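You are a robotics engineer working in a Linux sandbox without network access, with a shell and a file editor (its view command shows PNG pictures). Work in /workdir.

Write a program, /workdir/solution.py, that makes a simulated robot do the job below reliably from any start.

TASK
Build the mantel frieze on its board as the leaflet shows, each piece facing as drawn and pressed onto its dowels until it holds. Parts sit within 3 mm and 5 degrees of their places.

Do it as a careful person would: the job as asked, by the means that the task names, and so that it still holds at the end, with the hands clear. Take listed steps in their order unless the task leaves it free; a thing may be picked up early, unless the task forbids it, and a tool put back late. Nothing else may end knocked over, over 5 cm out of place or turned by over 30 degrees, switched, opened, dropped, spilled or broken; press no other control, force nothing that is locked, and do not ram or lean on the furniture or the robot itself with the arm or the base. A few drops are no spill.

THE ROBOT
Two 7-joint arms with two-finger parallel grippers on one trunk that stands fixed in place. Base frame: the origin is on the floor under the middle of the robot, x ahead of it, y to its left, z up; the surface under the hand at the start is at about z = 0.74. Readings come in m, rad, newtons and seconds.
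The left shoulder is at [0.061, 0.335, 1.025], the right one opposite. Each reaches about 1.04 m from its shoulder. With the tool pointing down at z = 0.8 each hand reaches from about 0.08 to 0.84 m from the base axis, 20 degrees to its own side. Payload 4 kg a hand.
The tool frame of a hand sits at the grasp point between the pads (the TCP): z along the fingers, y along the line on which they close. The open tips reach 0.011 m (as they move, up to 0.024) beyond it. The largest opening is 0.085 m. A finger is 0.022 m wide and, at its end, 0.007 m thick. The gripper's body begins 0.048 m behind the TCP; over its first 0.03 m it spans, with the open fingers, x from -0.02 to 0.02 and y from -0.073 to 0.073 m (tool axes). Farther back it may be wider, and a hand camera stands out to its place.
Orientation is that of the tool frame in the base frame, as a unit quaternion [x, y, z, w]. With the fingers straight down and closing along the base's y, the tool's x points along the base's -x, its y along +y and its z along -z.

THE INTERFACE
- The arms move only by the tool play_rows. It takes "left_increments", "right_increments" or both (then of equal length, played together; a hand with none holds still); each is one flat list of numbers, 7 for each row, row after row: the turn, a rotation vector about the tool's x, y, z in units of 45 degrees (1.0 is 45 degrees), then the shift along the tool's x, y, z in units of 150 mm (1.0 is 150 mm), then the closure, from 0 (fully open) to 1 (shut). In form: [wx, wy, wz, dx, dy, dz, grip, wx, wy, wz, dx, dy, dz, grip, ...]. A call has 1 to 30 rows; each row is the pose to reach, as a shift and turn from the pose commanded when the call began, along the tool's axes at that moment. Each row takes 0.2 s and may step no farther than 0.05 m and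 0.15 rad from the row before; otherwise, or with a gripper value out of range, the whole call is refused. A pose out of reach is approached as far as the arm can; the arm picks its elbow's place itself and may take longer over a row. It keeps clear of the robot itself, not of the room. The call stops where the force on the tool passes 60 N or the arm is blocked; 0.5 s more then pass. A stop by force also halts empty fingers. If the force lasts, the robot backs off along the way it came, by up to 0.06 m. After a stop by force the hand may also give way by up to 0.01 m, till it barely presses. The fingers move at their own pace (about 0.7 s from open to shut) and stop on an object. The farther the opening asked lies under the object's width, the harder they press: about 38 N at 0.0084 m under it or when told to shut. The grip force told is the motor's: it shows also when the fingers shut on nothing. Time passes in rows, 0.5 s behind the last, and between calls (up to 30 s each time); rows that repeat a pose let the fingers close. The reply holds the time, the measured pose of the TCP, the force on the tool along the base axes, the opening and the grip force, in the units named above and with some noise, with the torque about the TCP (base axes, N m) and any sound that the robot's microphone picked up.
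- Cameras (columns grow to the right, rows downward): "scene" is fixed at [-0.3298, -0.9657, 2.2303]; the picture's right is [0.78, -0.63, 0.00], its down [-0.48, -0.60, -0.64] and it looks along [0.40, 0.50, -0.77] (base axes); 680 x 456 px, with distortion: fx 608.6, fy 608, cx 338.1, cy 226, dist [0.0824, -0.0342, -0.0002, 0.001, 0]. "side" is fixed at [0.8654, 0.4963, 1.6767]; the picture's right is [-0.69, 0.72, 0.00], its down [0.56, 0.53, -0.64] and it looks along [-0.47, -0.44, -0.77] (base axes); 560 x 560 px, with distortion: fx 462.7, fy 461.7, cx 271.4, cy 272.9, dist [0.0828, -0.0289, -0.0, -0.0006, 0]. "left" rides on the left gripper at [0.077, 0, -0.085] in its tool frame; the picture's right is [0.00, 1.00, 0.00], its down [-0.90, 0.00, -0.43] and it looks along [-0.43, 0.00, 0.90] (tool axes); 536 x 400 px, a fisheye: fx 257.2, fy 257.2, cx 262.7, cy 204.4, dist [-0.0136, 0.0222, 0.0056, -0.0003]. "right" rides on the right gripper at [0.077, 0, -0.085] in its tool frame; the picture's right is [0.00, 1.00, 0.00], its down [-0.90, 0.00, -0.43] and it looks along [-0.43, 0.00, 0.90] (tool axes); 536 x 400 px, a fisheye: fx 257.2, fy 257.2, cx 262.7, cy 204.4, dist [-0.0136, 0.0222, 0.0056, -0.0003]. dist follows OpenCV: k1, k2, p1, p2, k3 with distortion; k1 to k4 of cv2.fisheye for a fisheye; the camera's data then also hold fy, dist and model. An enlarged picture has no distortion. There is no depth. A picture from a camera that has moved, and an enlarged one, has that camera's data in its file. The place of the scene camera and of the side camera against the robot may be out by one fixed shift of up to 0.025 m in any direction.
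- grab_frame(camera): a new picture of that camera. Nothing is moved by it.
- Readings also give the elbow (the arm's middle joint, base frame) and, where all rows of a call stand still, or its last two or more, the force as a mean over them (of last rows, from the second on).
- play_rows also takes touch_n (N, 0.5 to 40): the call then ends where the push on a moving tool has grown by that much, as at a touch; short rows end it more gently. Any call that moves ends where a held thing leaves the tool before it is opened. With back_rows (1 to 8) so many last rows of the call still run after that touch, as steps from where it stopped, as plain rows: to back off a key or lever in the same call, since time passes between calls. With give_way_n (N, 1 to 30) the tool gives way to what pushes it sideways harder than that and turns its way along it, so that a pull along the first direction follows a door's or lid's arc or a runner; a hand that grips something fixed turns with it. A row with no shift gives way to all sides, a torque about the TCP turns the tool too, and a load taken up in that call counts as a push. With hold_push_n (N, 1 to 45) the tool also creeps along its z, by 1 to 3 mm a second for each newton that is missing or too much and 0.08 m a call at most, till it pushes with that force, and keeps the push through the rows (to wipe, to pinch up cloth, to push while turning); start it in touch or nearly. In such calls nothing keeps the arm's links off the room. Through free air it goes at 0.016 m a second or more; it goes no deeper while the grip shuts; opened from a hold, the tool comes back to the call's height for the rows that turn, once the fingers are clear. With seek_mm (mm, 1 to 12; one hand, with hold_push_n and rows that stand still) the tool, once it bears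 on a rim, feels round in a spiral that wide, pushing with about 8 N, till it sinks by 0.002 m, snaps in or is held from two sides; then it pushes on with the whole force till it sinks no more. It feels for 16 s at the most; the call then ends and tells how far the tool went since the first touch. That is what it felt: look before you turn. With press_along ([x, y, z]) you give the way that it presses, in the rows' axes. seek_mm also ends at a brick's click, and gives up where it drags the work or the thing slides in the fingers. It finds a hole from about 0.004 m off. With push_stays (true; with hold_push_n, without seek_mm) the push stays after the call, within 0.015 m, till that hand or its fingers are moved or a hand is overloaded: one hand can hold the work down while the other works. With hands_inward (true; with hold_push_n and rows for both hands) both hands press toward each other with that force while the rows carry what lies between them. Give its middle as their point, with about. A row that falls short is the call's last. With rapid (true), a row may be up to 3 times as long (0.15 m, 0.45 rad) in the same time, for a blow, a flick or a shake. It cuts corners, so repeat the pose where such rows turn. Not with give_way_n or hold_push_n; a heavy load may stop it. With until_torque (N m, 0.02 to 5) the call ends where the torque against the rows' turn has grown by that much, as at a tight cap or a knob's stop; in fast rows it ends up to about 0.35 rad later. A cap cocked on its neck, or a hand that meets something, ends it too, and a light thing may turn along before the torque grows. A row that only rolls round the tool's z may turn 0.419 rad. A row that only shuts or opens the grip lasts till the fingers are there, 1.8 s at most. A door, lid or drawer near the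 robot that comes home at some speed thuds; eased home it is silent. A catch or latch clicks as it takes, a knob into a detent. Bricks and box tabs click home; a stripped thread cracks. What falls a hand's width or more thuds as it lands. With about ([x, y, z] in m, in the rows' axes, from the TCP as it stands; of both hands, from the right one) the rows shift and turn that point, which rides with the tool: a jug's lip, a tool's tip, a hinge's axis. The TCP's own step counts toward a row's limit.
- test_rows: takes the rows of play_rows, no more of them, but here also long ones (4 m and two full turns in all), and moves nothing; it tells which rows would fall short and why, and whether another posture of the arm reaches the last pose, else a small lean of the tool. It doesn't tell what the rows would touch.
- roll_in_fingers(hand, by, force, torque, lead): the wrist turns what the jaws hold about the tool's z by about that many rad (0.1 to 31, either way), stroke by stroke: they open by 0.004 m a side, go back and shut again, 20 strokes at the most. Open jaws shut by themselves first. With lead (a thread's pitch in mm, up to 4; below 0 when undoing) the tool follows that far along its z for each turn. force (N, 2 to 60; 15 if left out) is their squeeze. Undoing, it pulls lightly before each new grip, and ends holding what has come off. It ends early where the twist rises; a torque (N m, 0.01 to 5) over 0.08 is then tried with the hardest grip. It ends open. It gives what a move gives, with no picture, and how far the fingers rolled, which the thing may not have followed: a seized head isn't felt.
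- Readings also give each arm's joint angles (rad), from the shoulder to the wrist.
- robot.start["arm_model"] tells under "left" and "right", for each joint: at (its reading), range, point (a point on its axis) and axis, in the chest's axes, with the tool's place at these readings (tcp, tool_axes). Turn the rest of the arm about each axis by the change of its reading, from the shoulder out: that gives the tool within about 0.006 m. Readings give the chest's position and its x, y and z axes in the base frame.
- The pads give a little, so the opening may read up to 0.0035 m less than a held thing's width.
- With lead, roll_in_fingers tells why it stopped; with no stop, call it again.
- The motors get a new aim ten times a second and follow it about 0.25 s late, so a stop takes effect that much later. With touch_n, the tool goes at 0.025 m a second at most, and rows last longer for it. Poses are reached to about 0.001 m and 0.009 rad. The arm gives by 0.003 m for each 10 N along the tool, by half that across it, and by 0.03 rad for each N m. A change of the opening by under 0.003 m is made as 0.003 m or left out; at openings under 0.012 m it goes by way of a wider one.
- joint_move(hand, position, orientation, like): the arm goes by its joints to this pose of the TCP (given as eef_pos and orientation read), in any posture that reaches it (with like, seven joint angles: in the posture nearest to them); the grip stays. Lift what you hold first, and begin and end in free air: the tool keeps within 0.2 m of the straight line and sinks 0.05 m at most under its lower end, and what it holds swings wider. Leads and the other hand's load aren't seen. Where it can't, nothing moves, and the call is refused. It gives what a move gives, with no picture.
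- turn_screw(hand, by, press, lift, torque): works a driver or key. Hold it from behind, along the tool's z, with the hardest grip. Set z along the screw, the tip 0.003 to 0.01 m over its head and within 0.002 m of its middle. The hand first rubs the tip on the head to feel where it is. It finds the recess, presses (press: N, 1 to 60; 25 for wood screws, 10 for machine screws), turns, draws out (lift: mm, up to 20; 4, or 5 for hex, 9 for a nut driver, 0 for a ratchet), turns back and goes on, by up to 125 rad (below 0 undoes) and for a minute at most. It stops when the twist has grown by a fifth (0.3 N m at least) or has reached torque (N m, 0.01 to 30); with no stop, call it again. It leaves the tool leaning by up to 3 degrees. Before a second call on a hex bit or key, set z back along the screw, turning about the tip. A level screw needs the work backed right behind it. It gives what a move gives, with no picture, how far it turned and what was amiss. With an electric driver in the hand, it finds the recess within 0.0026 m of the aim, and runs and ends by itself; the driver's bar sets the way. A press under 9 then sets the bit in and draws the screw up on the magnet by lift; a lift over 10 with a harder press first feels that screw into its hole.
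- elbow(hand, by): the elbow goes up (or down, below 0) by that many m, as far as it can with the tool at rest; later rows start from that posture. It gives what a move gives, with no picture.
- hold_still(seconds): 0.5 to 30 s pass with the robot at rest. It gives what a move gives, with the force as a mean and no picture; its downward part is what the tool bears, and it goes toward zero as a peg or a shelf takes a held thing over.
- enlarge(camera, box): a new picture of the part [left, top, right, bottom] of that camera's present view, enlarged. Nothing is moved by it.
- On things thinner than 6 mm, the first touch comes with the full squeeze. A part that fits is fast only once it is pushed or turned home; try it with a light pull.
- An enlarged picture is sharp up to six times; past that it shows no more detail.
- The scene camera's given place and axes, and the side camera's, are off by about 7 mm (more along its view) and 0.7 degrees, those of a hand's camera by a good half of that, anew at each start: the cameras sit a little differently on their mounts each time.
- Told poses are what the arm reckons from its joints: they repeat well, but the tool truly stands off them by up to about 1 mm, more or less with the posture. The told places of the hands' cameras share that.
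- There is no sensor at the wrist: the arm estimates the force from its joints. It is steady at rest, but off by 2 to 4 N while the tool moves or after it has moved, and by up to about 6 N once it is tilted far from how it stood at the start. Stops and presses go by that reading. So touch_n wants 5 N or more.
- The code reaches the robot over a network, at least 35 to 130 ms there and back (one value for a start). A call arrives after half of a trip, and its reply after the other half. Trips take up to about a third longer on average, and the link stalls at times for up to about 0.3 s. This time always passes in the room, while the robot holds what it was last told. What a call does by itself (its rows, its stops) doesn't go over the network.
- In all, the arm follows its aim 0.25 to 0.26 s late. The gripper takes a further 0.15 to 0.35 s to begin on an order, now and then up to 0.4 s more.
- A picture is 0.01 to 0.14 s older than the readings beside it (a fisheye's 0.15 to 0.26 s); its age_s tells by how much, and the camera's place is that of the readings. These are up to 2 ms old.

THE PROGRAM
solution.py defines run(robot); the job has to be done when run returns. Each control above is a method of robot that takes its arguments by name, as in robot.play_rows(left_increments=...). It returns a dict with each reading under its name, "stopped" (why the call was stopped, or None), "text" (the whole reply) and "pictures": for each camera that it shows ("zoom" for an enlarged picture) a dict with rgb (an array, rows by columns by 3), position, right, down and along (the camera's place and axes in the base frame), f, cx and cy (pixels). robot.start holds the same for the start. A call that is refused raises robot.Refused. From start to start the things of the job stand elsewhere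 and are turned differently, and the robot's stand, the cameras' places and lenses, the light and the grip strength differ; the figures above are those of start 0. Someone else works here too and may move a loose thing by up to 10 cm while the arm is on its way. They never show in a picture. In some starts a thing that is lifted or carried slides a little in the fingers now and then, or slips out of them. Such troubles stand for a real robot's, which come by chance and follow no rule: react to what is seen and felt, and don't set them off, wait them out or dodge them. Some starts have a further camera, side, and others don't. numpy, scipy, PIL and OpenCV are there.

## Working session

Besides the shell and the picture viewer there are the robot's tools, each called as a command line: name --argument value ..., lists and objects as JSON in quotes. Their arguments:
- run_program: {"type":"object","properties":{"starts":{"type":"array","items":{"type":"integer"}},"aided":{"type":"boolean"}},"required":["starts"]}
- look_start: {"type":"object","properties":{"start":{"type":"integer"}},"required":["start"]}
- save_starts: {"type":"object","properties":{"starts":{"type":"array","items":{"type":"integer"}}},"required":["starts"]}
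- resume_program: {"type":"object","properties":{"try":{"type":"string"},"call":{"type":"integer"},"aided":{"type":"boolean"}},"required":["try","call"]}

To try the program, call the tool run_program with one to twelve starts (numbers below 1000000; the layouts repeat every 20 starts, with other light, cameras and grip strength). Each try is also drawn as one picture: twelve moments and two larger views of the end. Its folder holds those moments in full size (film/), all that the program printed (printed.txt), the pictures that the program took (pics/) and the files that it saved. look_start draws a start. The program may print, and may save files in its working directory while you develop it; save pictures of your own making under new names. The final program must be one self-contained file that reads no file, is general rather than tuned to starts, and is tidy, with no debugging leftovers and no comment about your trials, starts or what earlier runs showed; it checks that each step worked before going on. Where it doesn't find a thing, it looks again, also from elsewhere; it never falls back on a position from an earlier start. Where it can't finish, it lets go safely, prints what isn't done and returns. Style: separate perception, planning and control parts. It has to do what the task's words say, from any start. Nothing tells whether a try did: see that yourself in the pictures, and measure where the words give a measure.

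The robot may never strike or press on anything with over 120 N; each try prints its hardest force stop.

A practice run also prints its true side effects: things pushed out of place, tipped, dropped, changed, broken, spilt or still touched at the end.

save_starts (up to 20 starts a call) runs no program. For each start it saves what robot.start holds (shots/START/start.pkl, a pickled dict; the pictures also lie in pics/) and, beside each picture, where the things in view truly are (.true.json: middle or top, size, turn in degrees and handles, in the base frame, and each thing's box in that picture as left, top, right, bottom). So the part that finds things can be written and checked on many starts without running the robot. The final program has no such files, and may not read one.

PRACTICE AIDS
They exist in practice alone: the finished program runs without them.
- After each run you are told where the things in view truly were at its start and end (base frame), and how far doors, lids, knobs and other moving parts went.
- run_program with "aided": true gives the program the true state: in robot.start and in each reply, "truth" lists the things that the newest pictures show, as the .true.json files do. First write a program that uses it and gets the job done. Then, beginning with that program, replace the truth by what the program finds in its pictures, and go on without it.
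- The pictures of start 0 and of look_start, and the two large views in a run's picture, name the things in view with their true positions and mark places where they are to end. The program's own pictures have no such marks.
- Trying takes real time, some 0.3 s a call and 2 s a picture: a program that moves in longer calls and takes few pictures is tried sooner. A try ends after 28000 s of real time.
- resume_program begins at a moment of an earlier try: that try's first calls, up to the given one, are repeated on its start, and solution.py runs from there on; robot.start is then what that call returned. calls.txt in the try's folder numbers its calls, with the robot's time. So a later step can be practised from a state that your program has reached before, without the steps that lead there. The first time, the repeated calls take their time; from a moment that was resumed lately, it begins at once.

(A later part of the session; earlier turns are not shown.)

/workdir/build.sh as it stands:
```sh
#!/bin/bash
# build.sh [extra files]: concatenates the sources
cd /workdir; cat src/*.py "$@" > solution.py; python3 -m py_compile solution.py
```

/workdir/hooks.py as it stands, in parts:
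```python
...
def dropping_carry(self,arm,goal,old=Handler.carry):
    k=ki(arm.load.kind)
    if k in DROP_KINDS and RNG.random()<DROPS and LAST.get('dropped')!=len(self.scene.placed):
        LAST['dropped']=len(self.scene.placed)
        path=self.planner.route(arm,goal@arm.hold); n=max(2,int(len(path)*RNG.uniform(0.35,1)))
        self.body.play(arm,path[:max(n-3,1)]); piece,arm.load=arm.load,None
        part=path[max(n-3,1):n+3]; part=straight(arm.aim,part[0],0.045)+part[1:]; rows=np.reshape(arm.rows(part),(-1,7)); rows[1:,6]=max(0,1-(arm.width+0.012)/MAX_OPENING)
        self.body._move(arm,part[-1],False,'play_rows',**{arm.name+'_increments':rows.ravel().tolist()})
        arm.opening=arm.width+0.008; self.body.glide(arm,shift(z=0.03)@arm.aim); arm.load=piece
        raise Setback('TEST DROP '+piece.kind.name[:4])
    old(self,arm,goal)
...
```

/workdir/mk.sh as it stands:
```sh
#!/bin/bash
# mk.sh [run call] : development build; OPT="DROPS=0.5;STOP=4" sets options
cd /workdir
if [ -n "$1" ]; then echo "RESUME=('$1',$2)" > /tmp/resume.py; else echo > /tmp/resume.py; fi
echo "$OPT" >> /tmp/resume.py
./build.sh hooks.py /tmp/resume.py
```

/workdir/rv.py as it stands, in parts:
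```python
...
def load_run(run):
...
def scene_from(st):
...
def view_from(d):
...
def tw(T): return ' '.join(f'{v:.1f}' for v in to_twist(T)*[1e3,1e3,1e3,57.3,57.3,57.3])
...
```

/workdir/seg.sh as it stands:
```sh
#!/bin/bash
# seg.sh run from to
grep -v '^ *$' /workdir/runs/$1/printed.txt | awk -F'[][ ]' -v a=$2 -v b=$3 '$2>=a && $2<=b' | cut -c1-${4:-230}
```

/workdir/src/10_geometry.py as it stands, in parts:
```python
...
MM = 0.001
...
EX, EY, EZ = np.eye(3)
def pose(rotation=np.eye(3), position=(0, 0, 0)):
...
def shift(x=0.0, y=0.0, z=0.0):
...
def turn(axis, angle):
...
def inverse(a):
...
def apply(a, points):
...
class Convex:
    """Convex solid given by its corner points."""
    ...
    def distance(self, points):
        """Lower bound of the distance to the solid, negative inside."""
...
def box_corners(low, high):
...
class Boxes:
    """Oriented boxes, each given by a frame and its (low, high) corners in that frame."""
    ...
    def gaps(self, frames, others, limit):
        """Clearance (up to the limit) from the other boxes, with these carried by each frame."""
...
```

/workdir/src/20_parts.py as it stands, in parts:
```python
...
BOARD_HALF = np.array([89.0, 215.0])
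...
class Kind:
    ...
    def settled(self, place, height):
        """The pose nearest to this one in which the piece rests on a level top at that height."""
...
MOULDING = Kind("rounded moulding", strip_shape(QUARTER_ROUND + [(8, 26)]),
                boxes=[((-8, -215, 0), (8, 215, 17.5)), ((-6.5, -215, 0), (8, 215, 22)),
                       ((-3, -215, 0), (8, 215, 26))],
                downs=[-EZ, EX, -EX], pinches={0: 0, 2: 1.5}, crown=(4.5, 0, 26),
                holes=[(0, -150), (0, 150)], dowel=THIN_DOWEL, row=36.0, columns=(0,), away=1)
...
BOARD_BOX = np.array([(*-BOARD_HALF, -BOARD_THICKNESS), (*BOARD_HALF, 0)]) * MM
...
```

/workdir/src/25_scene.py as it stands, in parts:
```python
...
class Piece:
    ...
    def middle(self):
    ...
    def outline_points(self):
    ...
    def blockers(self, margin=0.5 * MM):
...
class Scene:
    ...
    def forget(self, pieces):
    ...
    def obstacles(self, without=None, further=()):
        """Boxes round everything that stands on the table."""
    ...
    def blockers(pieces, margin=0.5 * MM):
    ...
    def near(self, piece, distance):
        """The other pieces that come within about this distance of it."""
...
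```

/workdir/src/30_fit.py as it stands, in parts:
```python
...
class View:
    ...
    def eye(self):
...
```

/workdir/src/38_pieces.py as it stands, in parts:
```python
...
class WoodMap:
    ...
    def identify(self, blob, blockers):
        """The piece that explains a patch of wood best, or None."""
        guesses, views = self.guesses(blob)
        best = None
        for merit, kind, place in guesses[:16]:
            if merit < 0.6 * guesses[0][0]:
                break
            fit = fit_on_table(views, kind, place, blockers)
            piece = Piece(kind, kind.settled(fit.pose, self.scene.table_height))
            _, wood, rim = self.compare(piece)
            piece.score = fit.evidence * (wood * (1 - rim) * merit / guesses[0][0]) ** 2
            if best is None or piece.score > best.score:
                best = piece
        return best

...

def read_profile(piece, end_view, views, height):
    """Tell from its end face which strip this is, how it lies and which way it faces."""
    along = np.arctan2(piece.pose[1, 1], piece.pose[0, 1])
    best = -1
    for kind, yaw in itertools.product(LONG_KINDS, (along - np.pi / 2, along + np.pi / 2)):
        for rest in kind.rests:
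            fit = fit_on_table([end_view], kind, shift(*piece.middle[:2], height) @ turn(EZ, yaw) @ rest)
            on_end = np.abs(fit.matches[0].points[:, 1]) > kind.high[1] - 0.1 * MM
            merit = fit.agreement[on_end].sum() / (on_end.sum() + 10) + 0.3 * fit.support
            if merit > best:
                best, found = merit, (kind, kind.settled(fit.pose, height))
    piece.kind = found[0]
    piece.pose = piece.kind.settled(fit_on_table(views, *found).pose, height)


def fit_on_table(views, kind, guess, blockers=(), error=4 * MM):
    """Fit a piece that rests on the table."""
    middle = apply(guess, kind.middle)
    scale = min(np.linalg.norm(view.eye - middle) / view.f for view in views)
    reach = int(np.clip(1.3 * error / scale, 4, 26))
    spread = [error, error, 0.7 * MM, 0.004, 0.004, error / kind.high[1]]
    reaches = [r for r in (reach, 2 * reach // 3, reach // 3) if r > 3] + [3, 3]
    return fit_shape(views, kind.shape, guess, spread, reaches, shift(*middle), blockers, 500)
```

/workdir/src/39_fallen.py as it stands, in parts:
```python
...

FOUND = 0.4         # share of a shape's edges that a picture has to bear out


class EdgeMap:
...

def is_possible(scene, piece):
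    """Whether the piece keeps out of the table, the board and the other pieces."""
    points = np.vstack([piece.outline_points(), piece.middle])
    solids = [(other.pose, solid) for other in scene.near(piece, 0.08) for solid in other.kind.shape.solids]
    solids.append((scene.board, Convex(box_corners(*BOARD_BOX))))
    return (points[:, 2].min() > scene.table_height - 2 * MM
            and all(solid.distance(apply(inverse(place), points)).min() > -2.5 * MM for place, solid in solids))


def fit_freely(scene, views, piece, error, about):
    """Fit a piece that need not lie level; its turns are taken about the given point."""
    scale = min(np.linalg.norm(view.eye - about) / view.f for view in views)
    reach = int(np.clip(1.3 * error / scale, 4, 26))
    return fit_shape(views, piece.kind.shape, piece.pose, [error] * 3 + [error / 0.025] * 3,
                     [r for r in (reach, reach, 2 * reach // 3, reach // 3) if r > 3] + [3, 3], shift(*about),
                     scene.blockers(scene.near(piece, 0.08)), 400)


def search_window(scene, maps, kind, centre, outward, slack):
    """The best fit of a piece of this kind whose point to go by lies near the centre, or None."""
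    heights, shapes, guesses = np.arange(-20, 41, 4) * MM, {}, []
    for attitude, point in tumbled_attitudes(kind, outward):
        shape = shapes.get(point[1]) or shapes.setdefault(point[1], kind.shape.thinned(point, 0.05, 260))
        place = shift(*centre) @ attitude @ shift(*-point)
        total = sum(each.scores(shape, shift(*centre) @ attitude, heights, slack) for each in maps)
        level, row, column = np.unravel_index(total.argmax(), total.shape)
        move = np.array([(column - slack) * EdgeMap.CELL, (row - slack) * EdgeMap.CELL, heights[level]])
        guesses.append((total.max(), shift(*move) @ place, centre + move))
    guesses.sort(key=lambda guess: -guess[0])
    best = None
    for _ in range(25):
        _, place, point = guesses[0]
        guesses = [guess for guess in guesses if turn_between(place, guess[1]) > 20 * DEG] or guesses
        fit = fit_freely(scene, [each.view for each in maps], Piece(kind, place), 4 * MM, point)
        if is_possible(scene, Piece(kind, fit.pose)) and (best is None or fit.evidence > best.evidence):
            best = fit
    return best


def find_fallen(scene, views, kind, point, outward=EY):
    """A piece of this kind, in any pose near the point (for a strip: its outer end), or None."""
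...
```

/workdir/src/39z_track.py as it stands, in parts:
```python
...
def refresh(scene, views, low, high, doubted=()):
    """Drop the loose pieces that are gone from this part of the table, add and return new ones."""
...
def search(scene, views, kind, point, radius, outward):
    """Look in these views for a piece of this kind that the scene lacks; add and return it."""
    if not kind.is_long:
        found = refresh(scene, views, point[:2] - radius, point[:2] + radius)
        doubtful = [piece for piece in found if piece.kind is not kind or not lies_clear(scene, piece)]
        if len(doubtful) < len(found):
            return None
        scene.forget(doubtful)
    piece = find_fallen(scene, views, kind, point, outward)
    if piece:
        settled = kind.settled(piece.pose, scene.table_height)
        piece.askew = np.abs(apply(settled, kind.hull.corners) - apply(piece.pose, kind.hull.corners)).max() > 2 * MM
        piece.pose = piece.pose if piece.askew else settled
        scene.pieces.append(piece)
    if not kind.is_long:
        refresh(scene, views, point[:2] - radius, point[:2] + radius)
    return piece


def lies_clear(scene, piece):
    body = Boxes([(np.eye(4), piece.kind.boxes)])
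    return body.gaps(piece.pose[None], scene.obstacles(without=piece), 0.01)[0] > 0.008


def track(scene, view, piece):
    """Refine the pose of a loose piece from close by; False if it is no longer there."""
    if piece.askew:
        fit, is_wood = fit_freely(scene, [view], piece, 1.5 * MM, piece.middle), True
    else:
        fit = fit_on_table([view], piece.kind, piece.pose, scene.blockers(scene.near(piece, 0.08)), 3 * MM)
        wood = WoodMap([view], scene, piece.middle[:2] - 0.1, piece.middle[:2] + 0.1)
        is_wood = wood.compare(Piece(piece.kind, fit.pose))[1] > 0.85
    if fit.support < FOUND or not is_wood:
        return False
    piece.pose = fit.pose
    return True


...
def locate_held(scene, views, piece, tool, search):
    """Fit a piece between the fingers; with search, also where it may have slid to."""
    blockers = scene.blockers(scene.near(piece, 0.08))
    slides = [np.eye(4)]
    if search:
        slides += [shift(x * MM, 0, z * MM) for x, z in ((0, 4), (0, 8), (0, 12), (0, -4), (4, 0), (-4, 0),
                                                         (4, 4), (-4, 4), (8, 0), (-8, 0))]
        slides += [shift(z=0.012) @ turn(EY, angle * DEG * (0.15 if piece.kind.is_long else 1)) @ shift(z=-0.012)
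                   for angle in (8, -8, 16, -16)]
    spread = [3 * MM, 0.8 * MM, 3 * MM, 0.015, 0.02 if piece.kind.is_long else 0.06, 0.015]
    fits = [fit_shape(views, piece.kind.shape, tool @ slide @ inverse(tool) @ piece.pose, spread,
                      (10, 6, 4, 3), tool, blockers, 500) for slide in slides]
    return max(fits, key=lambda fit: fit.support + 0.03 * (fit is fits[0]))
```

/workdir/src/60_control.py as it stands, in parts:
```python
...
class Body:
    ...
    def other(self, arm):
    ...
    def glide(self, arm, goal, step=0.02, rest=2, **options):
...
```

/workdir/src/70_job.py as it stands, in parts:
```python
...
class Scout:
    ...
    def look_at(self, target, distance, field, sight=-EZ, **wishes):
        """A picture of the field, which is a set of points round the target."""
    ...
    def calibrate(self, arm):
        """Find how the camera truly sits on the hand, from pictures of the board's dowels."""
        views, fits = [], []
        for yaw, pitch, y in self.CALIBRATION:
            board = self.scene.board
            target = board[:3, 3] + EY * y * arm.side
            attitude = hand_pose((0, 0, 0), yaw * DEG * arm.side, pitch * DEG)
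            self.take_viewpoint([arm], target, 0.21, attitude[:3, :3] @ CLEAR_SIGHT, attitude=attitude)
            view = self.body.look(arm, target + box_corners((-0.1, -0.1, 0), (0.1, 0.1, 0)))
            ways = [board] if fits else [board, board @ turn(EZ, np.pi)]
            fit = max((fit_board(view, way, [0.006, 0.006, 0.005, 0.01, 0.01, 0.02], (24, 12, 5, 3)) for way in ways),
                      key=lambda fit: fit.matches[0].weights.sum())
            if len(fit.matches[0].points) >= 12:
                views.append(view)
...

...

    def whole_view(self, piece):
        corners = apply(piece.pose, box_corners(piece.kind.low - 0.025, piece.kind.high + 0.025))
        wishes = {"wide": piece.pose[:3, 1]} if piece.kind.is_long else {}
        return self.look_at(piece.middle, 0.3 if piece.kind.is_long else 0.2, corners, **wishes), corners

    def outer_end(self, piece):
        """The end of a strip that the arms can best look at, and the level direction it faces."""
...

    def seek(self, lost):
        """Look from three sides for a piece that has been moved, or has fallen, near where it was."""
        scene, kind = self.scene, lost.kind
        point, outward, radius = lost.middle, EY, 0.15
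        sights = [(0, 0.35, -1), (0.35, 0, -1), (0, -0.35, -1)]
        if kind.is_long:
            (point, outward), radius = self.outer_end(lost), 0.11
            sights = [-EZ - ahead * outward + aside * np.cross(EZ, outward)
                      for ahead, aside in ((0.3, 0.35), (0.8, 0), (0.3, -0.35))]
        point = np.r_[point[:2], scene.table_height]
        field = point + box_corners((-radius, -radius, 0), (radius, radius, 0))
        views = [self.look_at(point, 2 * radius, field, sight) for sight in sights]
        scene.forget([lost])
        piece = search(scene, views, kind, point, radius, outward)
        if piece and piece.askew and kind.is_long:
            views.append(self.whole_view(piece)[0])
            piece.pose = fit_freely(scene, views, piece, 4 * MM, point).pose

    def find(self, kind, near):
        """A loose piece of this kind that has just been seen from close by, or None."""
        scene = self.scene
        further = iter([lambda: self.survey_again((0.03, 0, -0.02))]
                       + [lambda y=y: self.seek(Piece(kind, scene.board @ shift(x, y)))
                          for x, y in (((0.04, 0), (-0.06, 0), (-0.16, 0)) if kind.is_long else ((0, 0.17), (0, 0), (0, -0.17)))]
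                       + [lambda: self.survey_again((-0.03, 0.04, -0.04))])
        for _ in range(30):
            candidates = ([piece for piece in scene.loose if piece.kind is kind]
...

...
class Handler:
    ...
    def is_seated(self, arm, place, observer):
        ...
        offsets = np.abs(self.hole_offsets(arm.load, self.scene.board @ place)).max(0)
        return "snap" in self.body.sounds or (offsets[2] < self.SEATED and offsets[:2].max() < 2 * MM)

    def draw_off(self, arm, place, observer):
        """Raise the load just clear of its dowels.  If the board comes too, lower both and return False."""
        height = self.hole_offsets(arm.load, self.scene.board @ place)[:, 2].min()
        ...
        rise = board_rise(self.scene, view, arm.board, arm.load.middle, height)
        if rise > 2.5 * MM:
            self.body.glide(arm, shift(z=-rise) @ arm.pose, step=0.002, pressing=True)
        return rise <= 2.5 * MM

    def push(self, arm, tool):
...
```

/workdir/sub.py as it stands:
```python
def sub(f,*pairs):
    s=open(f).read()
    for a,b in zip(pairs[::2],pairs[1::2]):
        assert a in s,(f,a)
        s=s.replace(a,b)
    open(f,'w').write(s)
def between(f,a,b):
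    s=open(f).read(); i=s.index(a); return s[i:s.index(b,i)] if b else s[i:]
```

```bash
cd /workdir; cat > ed1.py <<'EOF'
from sub import *
sub('src/70_job.py',
'offsets[:2].max() < 2 * MM)','offsets[:2].max() < 4 * MM)',
'''If the board comes too, lower both and return False."""''','''If it clings to them, lower it and return False."""''',
'''        if rise > 2.5 * MM:
            self.body.glide(arm, shift(z=-rise) @ arm.pose, step=0.002, pressing=True)
        return rise <= 2.5 * MM
''','''        clings = rise > 2.5 * MM or height - rise < self.SEATED
        if clings:
            self.body.glide(arm, shift(z=-max(rise, 0)) @ arm.pose, step=0.002, pressing=True)
        return not clings
''',
between('src/70_job.py','    def seek(self, lost):','    def find(self'),
'''    def seek(self, lost):
        """Look for a piece that has been moved, or has fallen, near where it was."""
        scene, kind = self.scene, lost.kind
        scene.forget([lost])
        point, outward, radius = lost.middle, EY, 0.15
        sights = [(0, 0.35, -1), (0.35, 0, -1), (0, -0.35, -1)]
        if kind.is_long:
            lost.pose = kind.settled(lost.pose, scene.table_height)
            view, corners = self.whole_view(lost, 0.08)
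            found = refresh(scene, [view], corners.min(0)[:2], corners.max(0)[:2])
            strips = [piece for piece in found if piece.kind.is_long]
            if any(gap_round(scene, piece) > 5 * MM for piece in strips):
                return
            scene.forget(found)
            (point, outward), radius = self.outer_end((strips or [lost])[0]), 0.11
            sights = [-EZ - ahead * outward + aside * np.cross(EZ, outward)
                      for ahead, aside in ((0.3, 0.35), (0.8, 0), (0.3, -0.35))]
        point = np.r_[point[:2], scene.table_height]
        field = point + box_corners((-radius, -radius, 0), (radius, radius, 0))
        views = [self.look_at(point, 2 * radius, field, sight) for sight in sights]
        piece = search(scene, views, kind, point, radius, outward)
        if piece and piece.askew and kind.is_long:
            views.append(self.whole_view(piece)[0])
            piece.pose = fit_freely(scene, views, piece, 4 * MM, point).pose

''',
'''    def whole_view(self, piece):
        corners = apply(piece.pose, box_corners(piece.kind.low - 0.025, piece.kind.high + 0.025))
        wishes = {"wide": piece.pose[:3, 1]} if piece.kind.is_long else {}
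        return self.look_at(piece.middle, 0.3 if piece.kind.is_long else 0.2, corners, **wishes), corners
''','''    def whole_view(self, piece, border=0.025):
        """A picture of the piece with a border round it, and the corners of that field."""
        corners = apply(piece.pose, box_corners(piece.kind.low - border, piece.kind.high + border))
        if piece.kind.is_long:
            return self.look_at(piece.middle, 0.275 + border, corners, wide=piece.pose[:3, 1]), corners
        return self.look_at(piece.middle, 0.175 + border, corners), corners
''')
sub('src/39z_track.py',
'''((0, 4), (0, 8), (0, 12), (0, -4), (4, 0), (-4, 0),
                                                         (4, 4), (-4, 4), (8, 0), (-8, 0))]''',
'''((0, 4), (0, 8), (0, 12), (0, 16), (0, 20), (0, -4),
                                                         (4, 0), (-4, 0), (4, 4), (-4, 4), (8, 0), (-8, 0))]''',
'not lies_clear(scene, piece)]','gap_round(scene, piece) < 8 * MM]',
between('src/39z_track.py','def lies_clear','def track'),'',
'''        settled = kind.settled(piece.pose, scene.table_height)
        piece.askew = np.abs(apply(settled, kind.hull.corners) - apply(piece.pose, kind.hull.corners)).max() > 2 * MM
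        piece.pose = piece.pose if piece.askew else settled
''','''        piece.askew = gap_round(scene, piece) < LEANING and off_rest(scene, piece) > 2 * MM
        piece.pose = piece.pose if piece.askew else kind.settled(piece.pose, scene.table_height)
''')
sub('src/39_fallen.py',
'''FOUND = 0.4         # share of a shape's edges that a picture has to bear out
''','''FOUND = 0.4         # share of a shape's edges that a picture has to bear out
LEANING = 4 * MM    # a piece may lean on what seems to be this near
''',
between('src/39_fallen.py','def is_possible','def fit_freely'),
'''def gap_round(scene, piece):
    """The least distance, up to a centimetre, from the piece to the other things on the table."""
    body = Boxes([(np.eye(4), piece.kind.boxes)])
    return body.gaps(piece.pose[None], scene.obstacles(without=piece), 0.01)[0]


def off_rest(scene, piece):
    """How far the piece's corners are from where they would be if it lay flat on the table."""
    corners = piece.kind.hull.corners
    return np.abs(apply(piece.kind.settled(piece.pose, scene.table_height), corners) - apply(piece.pose, corners)).max()


def is_possible(scene, piece):
    """Whether the piece lies flat or leans on something, and keeps out of all other things."""
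    points = np.vstack([piece.outline_points(), piece.middle])
    solids = [(other.pose, solid) for other in scene.near(piece, 0.08) for solid in other.kind.shape.solids]
    solids.append((scene.board, Convex(box_corners(*BOARD_BOX))))
    return (points[:, 2].min() > scene.table_height - 3 * MM
            and (off_rest(scene, piece) < 5 * MM or gap_round(scene, piece) < LEANING)
            and all(solid.distance(apply(inverse(place), points)).min() > -2.5 * MM for place, solid in solids))


''',
'''    best = None
    for _ in range(25):''','''    fits = []
    for _ in range(25):''',
'''        if is_possible(scene, Piece(kind, fit.pose)) and (best is None or fit.evidence > best.evidence):
            best = fit
    return best
''','''        if is_possible(scene, Piece(kind, fit.pose)):
            fits.append(fit)
    return max(fits, key=profile_merit if kind.is_long else lambda fit: fit.evidence, default=None)
''')
sub('src/38_pieces.py',
between('src/38_pieces.py','def read_profile','def fit_on_table'),
'''def profile_merit(fit):
    """How well the pictures bear out the fit of a strip, above all at its end face."""
    on_end = np.concatenate([np.abs(each.points[:, 1]) for each in fit.matches]) > (BOARD_HALF[1] - 0.1) * MM
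    return fit.agreement[on_end].sum() / (on_end.sum() + 10) + 0.3 * fit.support


def read_profile(piece, end_view, views, height):
    """Tell from its end face which strip this is, how it lies and which way it faces."""
    along = np.arctan2(piece.pose[1, 1], piece.pose[0, 1])
    fits = [(fit_on_table([end_view], kind, shift(*piece.middle[:2], height) @ turn(EZ, yaw) @ rest), kind)
            for kind in LONG_KINDS for yaw in (along - np.pi / 2, along + np.pi / 2) for rest in kind.rests]
    fit, kind = max(fits, key=lambda entry: profile_merit(entry[0]))
    piece.kind = kind
    piece.pose = kind.settled(fit_on_table(views, kind, kind.settled(fit.pose, height)).pose, height)


''')
EOF
python3 ed1.py; grep -n "def near" -A6 src/25_scene.py
cat > t15.py <<'EOF'
from rv import *
import dev
run='023_start9'; R=load_run(run)
for calls,pt,out in (([506,508,510],(0.377,0.281,.74),(0,1,0)),([519,521,524],(0.382,0.281,.74),(0,1,0)),([533,535,538],(0.377,0.281,.74),(0,1,0)),([547,549,552],(0.377,0.281,.74),(0,1,0)),([571,573,575],(0.379,0.28,.74),(0,1,0))):
    V=[view_from(R[c]) for c in calls]; sc=scene_from(R[calls[0]]['state']); sc.forget([p for p in sc.pieces if p.kind is MOULDING])
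    L=[]
    def ff(*a,old=dev.fit_freely):
        r=old(*a); L.append((round(profile_merit(r),2),round(r.support,2),tw(r.pose),is_possible(sc,Piece(MOULDING,r.pose)))); return r
    o=dev.fit_freely; dev.fit_freely=ff
    p=find_fallen(sc,V,MOULDING,np.array(pt),np.array(out,float)); dev.fit_freely=o
    print(calls,p and tw(p.pose)); [print('   ',l) for l in sorted(L)[::-1][:4]]
EOF
python3 t15.py
```

```text
82:    def near(self, piece, distance):
83-        """The other pieces that come within about this distance of it."""
84-        return [other for other in self.pieces if other is not piece
85-                and min(a.kind.hull.distance(apply(inverse(a.pose), b.middle))
86-                        for a, b in ((piece, other), (other, piece))) < distance]
87-
88-
[506, 508, 510] 378.6 65.9 738.7 0.3 -0.2 0.2
    (np.float64(0.99), np.float64(0.74), '378.6 65.9 738.7 0.3 -0.2 0.2', True)
    (np.float64(0.66), np.float64(0.71), '377.9 64.9 728.5 -7.5 2.5 -179.3', np.False_)
    (np.float64(0.58), np.float64(0.69), '379.6 63.8 755.3 0.4 -176.4 -0.6', np.False_)
    (np.float64(0.55), np.float64(0.39), '384.5 65.3 770.4 -7.6 22.9 1.3', np.False_)
[519, 521, 524] 369.2 65.6 749.8 -142.4 -0.2 -110.0
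    (np.float64(1.02), np.float64(0.77), '377.2 66.0 737.3 0.7 0.7 -0.0', np.False_)
    (np.float64(0.88), np.float64(0.69), '377.8 65.8 765.1 180.0 0.2 -0.8', np.False_)
    (np.float64(0.62), np.float64(0.64), '378.0 66.2 764.8 -0.3 169.2 0.0', np.False_)
    (np.float64(0.6), np.float64(0.74), '375.8 63.4 731.6 -12.3 -0.1 -179.4', np.False_)
[533, 535, 538] 378.1 65.8 739.5 0.1 0.1 0.1
    (np.float64(1.08), np.float64(0.77), '378.1 65.8 739.5 0.1 0.1 0.1', True)
    (np.float64(0.89), np.float64(0.71), '378.0 65.9 766.0 179.9 0.2 0.6', np.False_)
    (np.float64(0.64), np.float64(0.72), '376.9 64.3 732.0 -9.6 0.8 -179.5', np.False_)
    (np.float64(0.58), np.float64(0.66), '379.3 63.3 756.8 0.3 -176.7 0.1', np.False_)
[547, 549, 552] 377.9 66.0 739.0 0.3 0.0 0.1
    (np.float64(0.98), np.float64(0.76), '377.9 66.0 739.0 0.3 0.0 0.1', True)
    (np.float64(0.82), np.float64(0.67), '377.8 65.9 765.6 180.0 0.2 0.4', np.False_)
    (np.float64(0.65), np.float64(0.72), '376.8 64.9 731.6 -9.2 1.2 -179.5', np.False_)
    (np.float64(0.57), np.float64(0.52), '382.6 66.6 765.5 0.2 -162.0 -0.0', np.False_)
[571, 573, 575] 378.1 67.3 739.1 0.2 -0.1 -0.0
    (np.float64(0.99), np.float64(0.74), '378.1 67.3 739.1 0.2 -0.1 -0.0', True)
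    (np.float64(0.8), np.float64(0.62), '377.7 67.2 765.6 179.9 -0.1 0.4', np.False_)
    (np.float64(0.73), np.float64(0.55), '379.2 67.1 746.0 -4.9 -2.6 -179.6', np.False_)
    (np.float64(0.65), np.float64(0.62), '378.7 67.8 762.0 -0.2 168.2 1.6', np.False_)
```

```bash
cd /workdir; cat > ed1.py <<'EOF'
from sub import *
sub('src/39_fallen.py',
'''    fits = []
    for _ in range(25):''','''    views, fits = [each.view for each in maps], []
    for _ in range(25):''',
'''        fit = fit_freely(scene, [each.view for each in maps], Piece(kind, place), 4 * MM, point)
''','''        fit = fit_freely(scene, views, Piece(kind, place), 4 * MM, point)
        piece = Piece(kind, fit.pose)
        if off_rest(scene, piece) < 12 * MM:
            flat = fit_on_table(views, kind, kind.settled(fit.pose, scene.table_height),
                                scene.blockers(scene.near(piece, 0.08)), 2 * MM)
            fit = flat if flat.support > 0.93 * fit.support else fit
''')
EOF
python3 ed1.py; python3 t15.py | grep -v np.f
```

```text
[506, 508, 510] 378.5 65.8 739.1 0.1 -0.1 0.2
[519, 521, 524] 377.7 65.8 738.9 0.1 0.2 0.1
[533, 535, 538] 378.1 65.8 739.7 0.0 0.0 0.1
[547, 549, 552] 378.1 65.9 739.5 0.1 -0.0 0.2
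[571, 573, 575] 378.1 67.2 739.3 0.1 -0.1 -0.0
```

```bash
cd /workdir; sed -i 's/RNG.uniform(0.35,1)/RNG.uniform(0.2,1)/' hooks.py; OPT="DROPS=0.35" ./mk.sh; rm -rf runs/00* runs/01[0-7]*
```

```text
(no output)
```

run_program --starts '[14,15,16]'

```text
start 14: the program ran to its end; ended at 7750 s after 3368 calls; force stops 0; side effects: none; picture: runs/024_start14/film.png
truly, at the start (base frame, m): grooved block middle [0.438, 0.384, 0.748], turned 138.0 degrees; grooved block middle [0.559, 0.31, 0.748], turned 55.0 degrees; grooved block middle [0.659, 0.352, 0.748], turned 177.0 degrees; grooved block middle [0.823, 0.256, 0.748], turned 116.0 degrees; round rosette middle [0.376, 0.502, 0.747], turned -74.0 degrees; round rosette middle [0.467, 0.257, 0.747], turned 161.0 degrees; round rosette middle [0.495, 0.491, 0.747], turned 42.0 degrees; dark flat band middle [0.366, 0.008, 0.751], turned -92.0 degrees; toothed strip middle [0.516, -0.332, 0.748], turned -13.0 degrees; toothed strip middle [0.541, -0.394, 0.748], turned -89.0 degrees; toothed strip middle [0.614, -0.291, 0.748], turned 104.0 degrees; toothed strip middle [0.655, -0.459, 0.748], turned -162.0 degrees; rounded moulding middle [0.407, -0.008, 0.753], turned -90.0 degrees; tall block middle [0.366, -0.409, 0.747], turned 21.0 degrees; tall block middle [0.826, -0.277, 0.747], turned -10.0 degrees; tall block middle [0.702, -0.322, 0.747], turned -78.0 degrees
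truly, at the end (base frame, m): grooved block middle [0.602, -0.061, 0.767], turned -90.0 degrees; grooved block middle [0.602, -0.181, 0.767], turned -90.0 degrees; grooved block middle [0.602, 0.179, 0.767], turned -90.0 degrees; grooved block middle [0.602, 0.059, 0.767], turned -90.0 degrees; round rosette middle [0.602, -0.121, 0.765], turned 105.0 degrees; round rosette middle [0.602, 0.119, 0.765], turned -166.0 degrees; round rosette middle [0.602, -0.001, 0.765], turned 46.0 degrees; dark flat band middle [0.569, -0.016, 0.778], turned 67.0 degrees; toothed strip middle [0.516, -0.332, 0.748], turned -13.0 degrees; toothed strip middle [0.541, -0.394, 0.748], turned -89.0 degrees; toothed strip middle [0.614, -0.291, 0.748], turned 104.0 degrees; toothed strip middle [0.655, -0.459, 0.748], turned -162.0 degrees; rounded moulding middle [0.407, -0.008, 0.753], turned -90.0 degrees; tall block middle [0.366, -0.409, 0.747], turned 21.0 degrees; tall block middle [0.826, -0.277, 0.747], turned -10.0 degrees; tall block middle [0.702, -0.322, 0.747], turned -78.0 degrees
                                                                                                                                                                                                                                                                                                                                                                                                                                                                                                                                                                                                                                                                                                                                                                                                                                                                                                                                                                                                                                                                                                                                                                                                                                                                                                                                                       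                                                                                                                                                                                                                                                                                                                                                                                                                                                                                                                                                                                                                                                                                                                                                                                                                                                                                                                                                                                                                                                                         
[3368 7750s 3296] 474 MB END 7 hold; [(255, 'TEST DROP rose'), (316, 'TEST DROP dark'), (3367, 'GIVEUP', 'too many steps have failed')] slides [] stuck [101, 283]

start 15: the program ran to its end; ended at 1872 s after 960 calls; force stops 0; side effects: none; picture: runs/024_start15/film.png
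truly, at the start (base frame, m): grooved block middle [0.427, 0.287, 0.748], turned -168.0 degrees; grooved block middle [0.513, 0.23, 0.748], turned -19.0 degrees; grooved block middle [0.761, 0.262, 0.748], turned 118.0 degrees; grooved block middle [0.659, 0.232, 0.748], turned -84.0 degrees; round rosette middle [0.563, 0.42, 0.747], turned 168.0 degrees; round rosette middle [0.674, 0.318, 0.747], turned -106.0 degrees; round rosette middle [0.529, 0.342, 0.747], turned -60.0 degrees; dark flat band middle [0.352, -0.076, 0.751], turned -88.0 degrees; toothed strip middle [0.484, -0.396, 0.748], turned 81.0 degrees; toothed strip middle [0.371, -0.43, 0.748], turned -178.0 degrees; toothed strip middle [0.467, -0.491, 0.748], turned 11.0 degrees; toothed strip middle [0.629, -0.338, 0.748], turned 28.0 degrees; rounded moulding middle [0.414, -0.082, 0.753], turned -92.0 degrees; tall block middle [0.702, -0.538, 0.747], turned -178.0 degrees; tall block middle [0.378, -0.372, 0.747], turned 62.0 degrees; tall block middle [0.734, 0.016, 0.757], turned 96.0 degrees
truly, at the end (base frame, m): grooved block middle [0.602, 0.01, 0.767], turned -90.0 degrees; grooved block middle [0.602, 0.13, 0.767], turned -90.0 degrees; grooved block middle [0.602, -0.23, 0.767], turned -90.0 degrees; grooved block middle [0.602, -0.11, 0.767], turned -90.0 degrees; round rosette middle [0.602, -0.05, 0.765], turned -140.0 degrees; round rosette middle [0.602, -0.17, 0.765], turned -165.0 degrees; round rosette middle [0.602, 0.07, 0.765], turned -31.0 degrees; dark flat band middle [0.559, -0.05, 0.769], turned 90.0 degrees; toothed strip middle [0.54, 0.13, 0.766], turned -90.0 degrees; toothed strip middle [0.54, -0.11, 0.766], turned -90.0 degrees; toothed strip middle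 [0.54, 0.01, 0.766], turned -90.0 degrees; toothed strip middle [0.54, -0.23, 0.766], turned -90.0 degrees; rounded moulding middle [0.646, -0.05, 0.771], turned -90.0 degrees; tall block middle [0.661, 0.13, 0.775], turned 90.0 degrees; tall block middle [0.661, -0.11, 0.775], turned -90.0 degrees; tall block middle [0.661, 0.01, 0.775], turned 90.0 degrees
                                                                                                                                                                                                                                                                                                                                                                                                                                                                                                                                                                                                                                                                                                                                                                                                                                                                                                                                                                                                                                                                                                                                                                                                                                                                                                                                                                                                                                                                                                                                                                                                                                                                                                                                                                                                                                                                                                                                                                                                                                                                                                                      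                                                                                                                             
[960 1872s 1199] 412 MB END 18 hold; [(93, 'TEST DROP groo'), (127, 'redo -0'), (262, 'TEST DROP rose'), (350, 'TEST DROP dark'), (485, 'TEST DROP toot'), (663, 'redo -0'), (706, 'tall block slipped out'), (724, 'TEST DROP tall'), (789, 'TEST DROP tall'), (903, 'cornice is not where it was')] slides [] stuck [124, 290, 458, 541, 660]

start 16: the program ran to its end; ended at 1374 s after 556 calls; force stops 0; side effects: none; picture: runs/024_start16/film.png
truly, at the start (base frame, m): grooved block middle [0.535, 0.411, 0.748], turned -34.0 degrees; grooved block middle [0.811, 0.474, 0.748], turned 82.0 degrees; grooved block middle [0.574, 0.606, 0.748], turned 56.0 degrees; grooved block middle [0.701, 0.501, 0.748], turned 19.0 degrees; round rosette middle [0.364, 0.487, 0.747], turned 141.0 degrees; round rosette middle [0.53, 0.5, 0.747], turned -112.0 degrees; round rosette middle [0.463, 0.624, 0.747], turned -37.0 degrees; dark flat band middle [0.377, 0.108, 0.751], turned -92.0 degrees; toothed strip middle [0.47, -0.207, 0.748], turned 101.0 degrees; toothed strip middle [0.38, -0.193, 0.748], turned -148.0 degrees; toothed strip middle [0.566, -0.199, 0.748], turned 167.0 degrees; toothed strip middle [0.507, -0.281, 0.748], turned -50.0 degrees; rounded moulding middle [0.416, 0.1, 0.753], turned -90.0 degrees; tall block middle [0.388, -0.336, 0.747], turned -175.0 degrees; tall block middle [0.607, -0.346, 0.747], turned 158.0 degrees; tall block middle [0.746, -0.163, 0.747], turned 58.0 degrees
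truly, at the end (base frame, m): grooved block middle [0.602, 0.28, 0.767], turned -90.0 degrees; grooved block middle [0.602, 0.04, 0.767], turned -90.0 degrees; grooved block middle [0.602, -0.08, 0.767], turned -90.0 degrees; grooved block middle [0.602, 0.16, 0.767], turned -90.0 degrees; round rosette middle [0.602, -0.02, 0.765], turned 166.0 degrees; round rosette middle [0.602, 0.22, 0.765], turned -84.0 degrees; round rosette middle [0.602, 0.1, 0.765], turned -45.0 degrees; dark flat band middle [0.56, 0.1, 0.769], turned 90.0 degrees; toothed strip middle [0.491, 0.137, 0.751], turned -91.0 degrees; toothed strip middle [0.541, 0.28, 0.766], turned -90.0 degrees; toothed strip middle [0.566, -0.199, 0.748], turned 167.0 degrees; toothed strip middle [0.507, -0.281, 0.748], turned -50.0 degrees; rounded moulding middle [0.416, 0.1, 0.753], turned -90.0 degrees; tall block middle [0.388, -0.336, 0.747], turned -175.0 degrees; tall block middle [0.607, -0.346, 0.747], turned 158.0 degrees; tall block middle [0.746, -0.163, 0.747], turned 58.0 degrees
                                                                                                                                                                                                                                                                                                                                                                                                                                                                                                                                                                                                                                                                                                                                                                                                                                                                                                                                                                                                                                                                                                                                                                                                                                                                                                                                                                           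                                                                                                                                                                                                                                                                                                                                                                                                
[556 1374s 1078] 379 MB END 9 hold; [(97, 'TEST DROP groo'), (144, 'TEST DROP groo'), (217, 'TEST DROP groo'), (293, 'TEST DROP rose'), (321, 'redo -0'), (435, 'redo -0'), (464, 'TEST DROP toot'), (498, 'there is no way to bring toothed strip to its place'), (506, 'there is no way to bring toothed strip to its place'), (514, 'there is no way to bring toothed strip to its place'), (522, 'there is no way to bring toothed strip to its place'), (530, 'there is no way to bring toothed strip to its place'), (538, 'there is no way to bring toothed strip to its place'), (546, 'there is no way to bring toothed strip to its place'), (554, 'there is no way to bring toothed strip to its place'), (554, 'GIVEUP', 'there is no way to bring toothed strip to its place')] slides [] stuck [318, 432]
```

```bash
cd /workdir; ./seg.sh 024_start14 300 480 200; ./seg.sh 024_start16 440 510 200
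```

```text
[300 632s 380] refresh [0, 0, 1, 4, 1, 4, 1] dark0(0.367,0.007,178) 0.81
[305 646s 386] profile dark0(0.367,0.008,178) 0.81
[305 646s 386] MOVE dark band left w14 tilt 0/0 to [ 0.56  -0.001  0.759] slot q [-1.29   1.094 -0.726]
[308 652s 389] track True 0.74 0.8 -0.0 -0.1 -0.0 0.0 -0.2
[312 658s 392]   picked w14.1 [ 0.7  1.5 -3.1]
[316 668s 397] SETBACK TEST DROP dark
[322 683s 404] refresh [1, 0, 0, 4, 1, 4, 1] groo2(0.499,-0.083,-115) 0.18
[331 705s 427]   window [0.5579 0.214  0.765 ] 0.44 0.210 542.1 -4.1 784.9 20.2 107.2 -13.0
[331 705s 428] SEARCH [326, 328, 331] 2 (0.558, 0.214, 0.74) (-0.0, 1.0, 0.0) -> dark1(0.552,-0.008,-20) 0.21 ASKEW z0.781 up[-0.95  0.02 -0.32]
[336 733s 437] == checkpoint dark band
[341 746s 445] refresh [1, 0, 0, 4, 1, 5, 1] corn0(0.467,-0.006,1) 1.28, groo3(0.497,-0.118,66) 0.06, tall0(0.455,-0.213,-26) 0.05
[345 760s 451] profile corn0(0.467,-0.006,1) 1.28
[345 760s 452] ASIDE corn0(0.467,-0.006,1) 1.28 ('left', array([0.474, 0.349, 0.74 ]), 0)
[349 774s 457] track True 0.86 -0.8 -0.0 -0.1 -0.0 -0.0 0.0
[353 780s 460]   picked w30.0 [ 1.1  0.  -5. ]
[356 786s 465]   held 0.78 slide 0.0 -0.1 0.2 -0.2 -0.0 0.2 | at -211.3 349.5 16.5 -0.2 0.0 -0.2 | 
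[358 790s 467]   release 
[360 792s 468] == checkpoint dark band
[385 864s 507] refresh [0, 0, 1, 3, 0, 4, 1] corn0(0.474,0.349,0) 0.96, dark0(0.408,-0.009,180) 0.69, tall1(0.826,-0.277,-100) 0.10, tall1(0.366,-0.408,-69) 0.18, tall1(0.383,-0.313,-179) 0.20, tall1(
[389 888s 515] refresh [0, 0, 0, 3, 1, 4, 1] roun0(0.408,-0.010,180) 0.53
[392 895s 519] profile roun0(0.408,-0.010,-0) 0.53
[397 909s 524] refresh [0, 0, 0, 4, 1, 4, 1] toot0(0.503,-0.205,-22) 0.06
[407 936s 551]   window [0.451 0.214 0.765] 0.49 0.279 512.1 -6.5 739.1 -0.3 -0.1 -0.1
[407 936s 551] SEARCH [401, 403, 407] 2 (0.451, 0.214, 0.74) (0.0, 1.0, 0.0) -> dark0(0.512,-0.006,-0) 0.28 ASKEW z0.750 up[ 0.   -0.01  1.  ]
[414 971s 565] refresh [0, 0, 1, 3, 1, 4, 1] corn0(0.476,0.349,0) 1.82
[416 977s 568] profile corn0(0.476,0.350,0) 1.82
[416 977s 569] ASIDE corn0(0.476,0.350,0) 1.82 ('left', array([0.444, 0.304, 0.74 ]), 0)
[419 986s 573] track True 0.84 -0.8 0.0 0.1 0.0 -0.0 0.0
[423 992s 576]   picked w30.0 [ 0.2  2.  -5.3]
[425 994s 578]   held 0.85 slide 0.0 -0.1 -0.4 -0.3 -0.1 0.1 | at -241.8 304.7 17.1 0.1 0.1 -0.1 | 
[427 998s 580]   release 
[429 1001s 581] == checkpoint dark band
[433 1012s 586] refresh [0, 0, 1, 3, 1, 4, 1] corn0(0.443,0.303,0) 1.66
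[437 1027s 593] profile corn0(0.443,0.303,0) 1.66
[437 1027s 593] ASIDE corn0(0.443,0.303,0) 1.66 ('left', array([0.444, 0.304, 0.74 ]), 0)
[440 1034s 597] track True 0.86 0.2 -0.0 0.1 -0.0 -0.0 0.1
[444 1040s 599]   picked w30.0 [ 1.  -1.7 -6.3]
[446 1042s 601]   held 0.85 slide 0.0 -0.2 -0.4 -0.2 0.5 0.0 | at -241.2 305.0 17.6 0.7 -0.2 0.4 | 
[448 1046s 603]   release 
[450 1049s 605] == checkpoint dark band
[454 1061s 610] refresh [0, 0, 1, 3, 1, 4, 1] corn0(0.444,0.305,-0) 1.69
[458 1076s 616] profile corn0(0.444,0.305,-0) 1.69
[458 1076s 617] ASIDE corn0(0.444,0.305,-0) 1.69 ('left', array([0.444, 0.304, 0.74 ]), 0)
[461 1082s 620] track True 0.86 0.1 0.0 -0.0 0.0 -0.0 -0.0
[465 1089s 623]   picked w30.0 [ 0.2  2.9 -3.1]
[467 1091s 625]   held 0.85 slide -0.0 -0.1 0.1 -0.2 -0.2 -0.0 | at -241.3 304.6 16.1 -0.5 0.1 0.2 | 
[469 1095s 627]   release 
[471 1098s 628] == checkpoint dark band
[475 1109s 633] refresh [0, 0, 1, 3, 1, 4, 1] corn0(0.444,0.304,0) 1.75
[479 1124s 639] profile corn0(0.444,0.304,0) 1.75
[479 1124s 640] ASIDE corn0(0.444,0.304,0) 1.75 ('left', array([0.444, 0.304, 0.74 ]), 0)
[448 909s 586]    ! None snap
[449 910s 587]   push True left tilt 8 z0 799.4  800.0:-2,2,10 799.9:-4,3,18 799.0:-5,3,26
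[449 910s 587] == checkpoint toothed strip
[452 919s 591] refresh [0, 0, 1, 3, 0, 4, 1] toot0(0.469,-0.207,-169) 0.16
[452 919s 592] MOVE toothed strip left w48 tilt 0/0 to [0.545 0.159 0.758] slot q [-0.93   0.297 -0.183]
[456 934s 599] track True 0.79 -0.5 0.4 0.6 -0.0 -0.1 0.0
[460 940s 603]   picked w48.1 [-0.1  0.4  2.3]
[464 950s 610] SETBACK TEST DROP toot
[473 971s 623] refresh [0, 0, 1, 3, 0, 4, 1] toot2(0.491,0.137,-1) 0.18
[473 971s 655]   window [0.4942 0.1385 0.7645] 0.76 0.245 482.8 137.4 746.8 0.7 90.1 -0.7
[473 971s 656] refresh [0, 0, 1, 3, 0, 4, 1] 
[473 971s 656] SEARCH [467, 469, 473] 3 (0.538, 0.16, 0.739) (0.0, 1.0, 0.0) -> toot2(0.491,0.137,-1) 0.25
[473 971s 656] == checkpoint toothed strip
[477 1015s 673] refresh [0, 0, 1, 3, 0, 4, 1] toot2(0.491,0.137,-1) 0.13
[479 1018s 676] refresh [0, 0, 1, 3, 0, 4, 1] corn0(0.465,0.116,-2) 1.63
[483 1033s 683] profile corn0(0.465,0.116,-2) 1.63
[483 1033s 684] ASIDE corn0(0.465,0.116,-2) 1.63 ('left', array([0.474, 0.46 , 0.739]), 0)
[486 1040s 687] track True 0.84 0.4 0.0 0.5 0.0 -0.0 -0.0
[490 1046s 689]   picked w29.9 [-0.1  2.  -3.5]
[492 1050s 693]   held 0.80 slide -0.0 0.1 -0.2 -0.3 -0.1 -0.2 | at -209.1 361.4 16.8 0.1 -0.1 0.3 | 
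[494 1053s 695]   release 
[496 1056s 696] == checkpoint toothed strip
[498 1060s 699] refresh [0, 0, 1, 3, 0, 4, 1] toot2(0.491,0.137,-1) 0.17
[498 1060s 701] SETBACK there is no way to bring the toothed strip to its place
[504 1071s 708] refresh [0, 0, 1, 3, 0, 4, 1] toot2(0.491,0.137,-1) 0.15
[504 1071s 739]   window [0.4895 0.1355 0.7645] 0.73 0.248 483.0 137.3 745.8 0.6 90.1 -0.6
[504 1071s 740] refresh [0, 0, 1, 3, 0, 4, 1] 
[504 1071s 740] SEARCH [500, 502, 504] 3 (0.491, 0.137, 0.739) (0.0, 1.0, 0.0) -> toot2(0.491,0.137,-1) 0.25
[504 1071s 740] == checkpoint toothed strip
[506 1104s 751] refresh [0, 0, 1, 3, 0, 4, 1] toot2(0.491,0.137,-1) 0.17
[506 1104s 752] SETBACK there is no way to bring the toothed strip to its place
```

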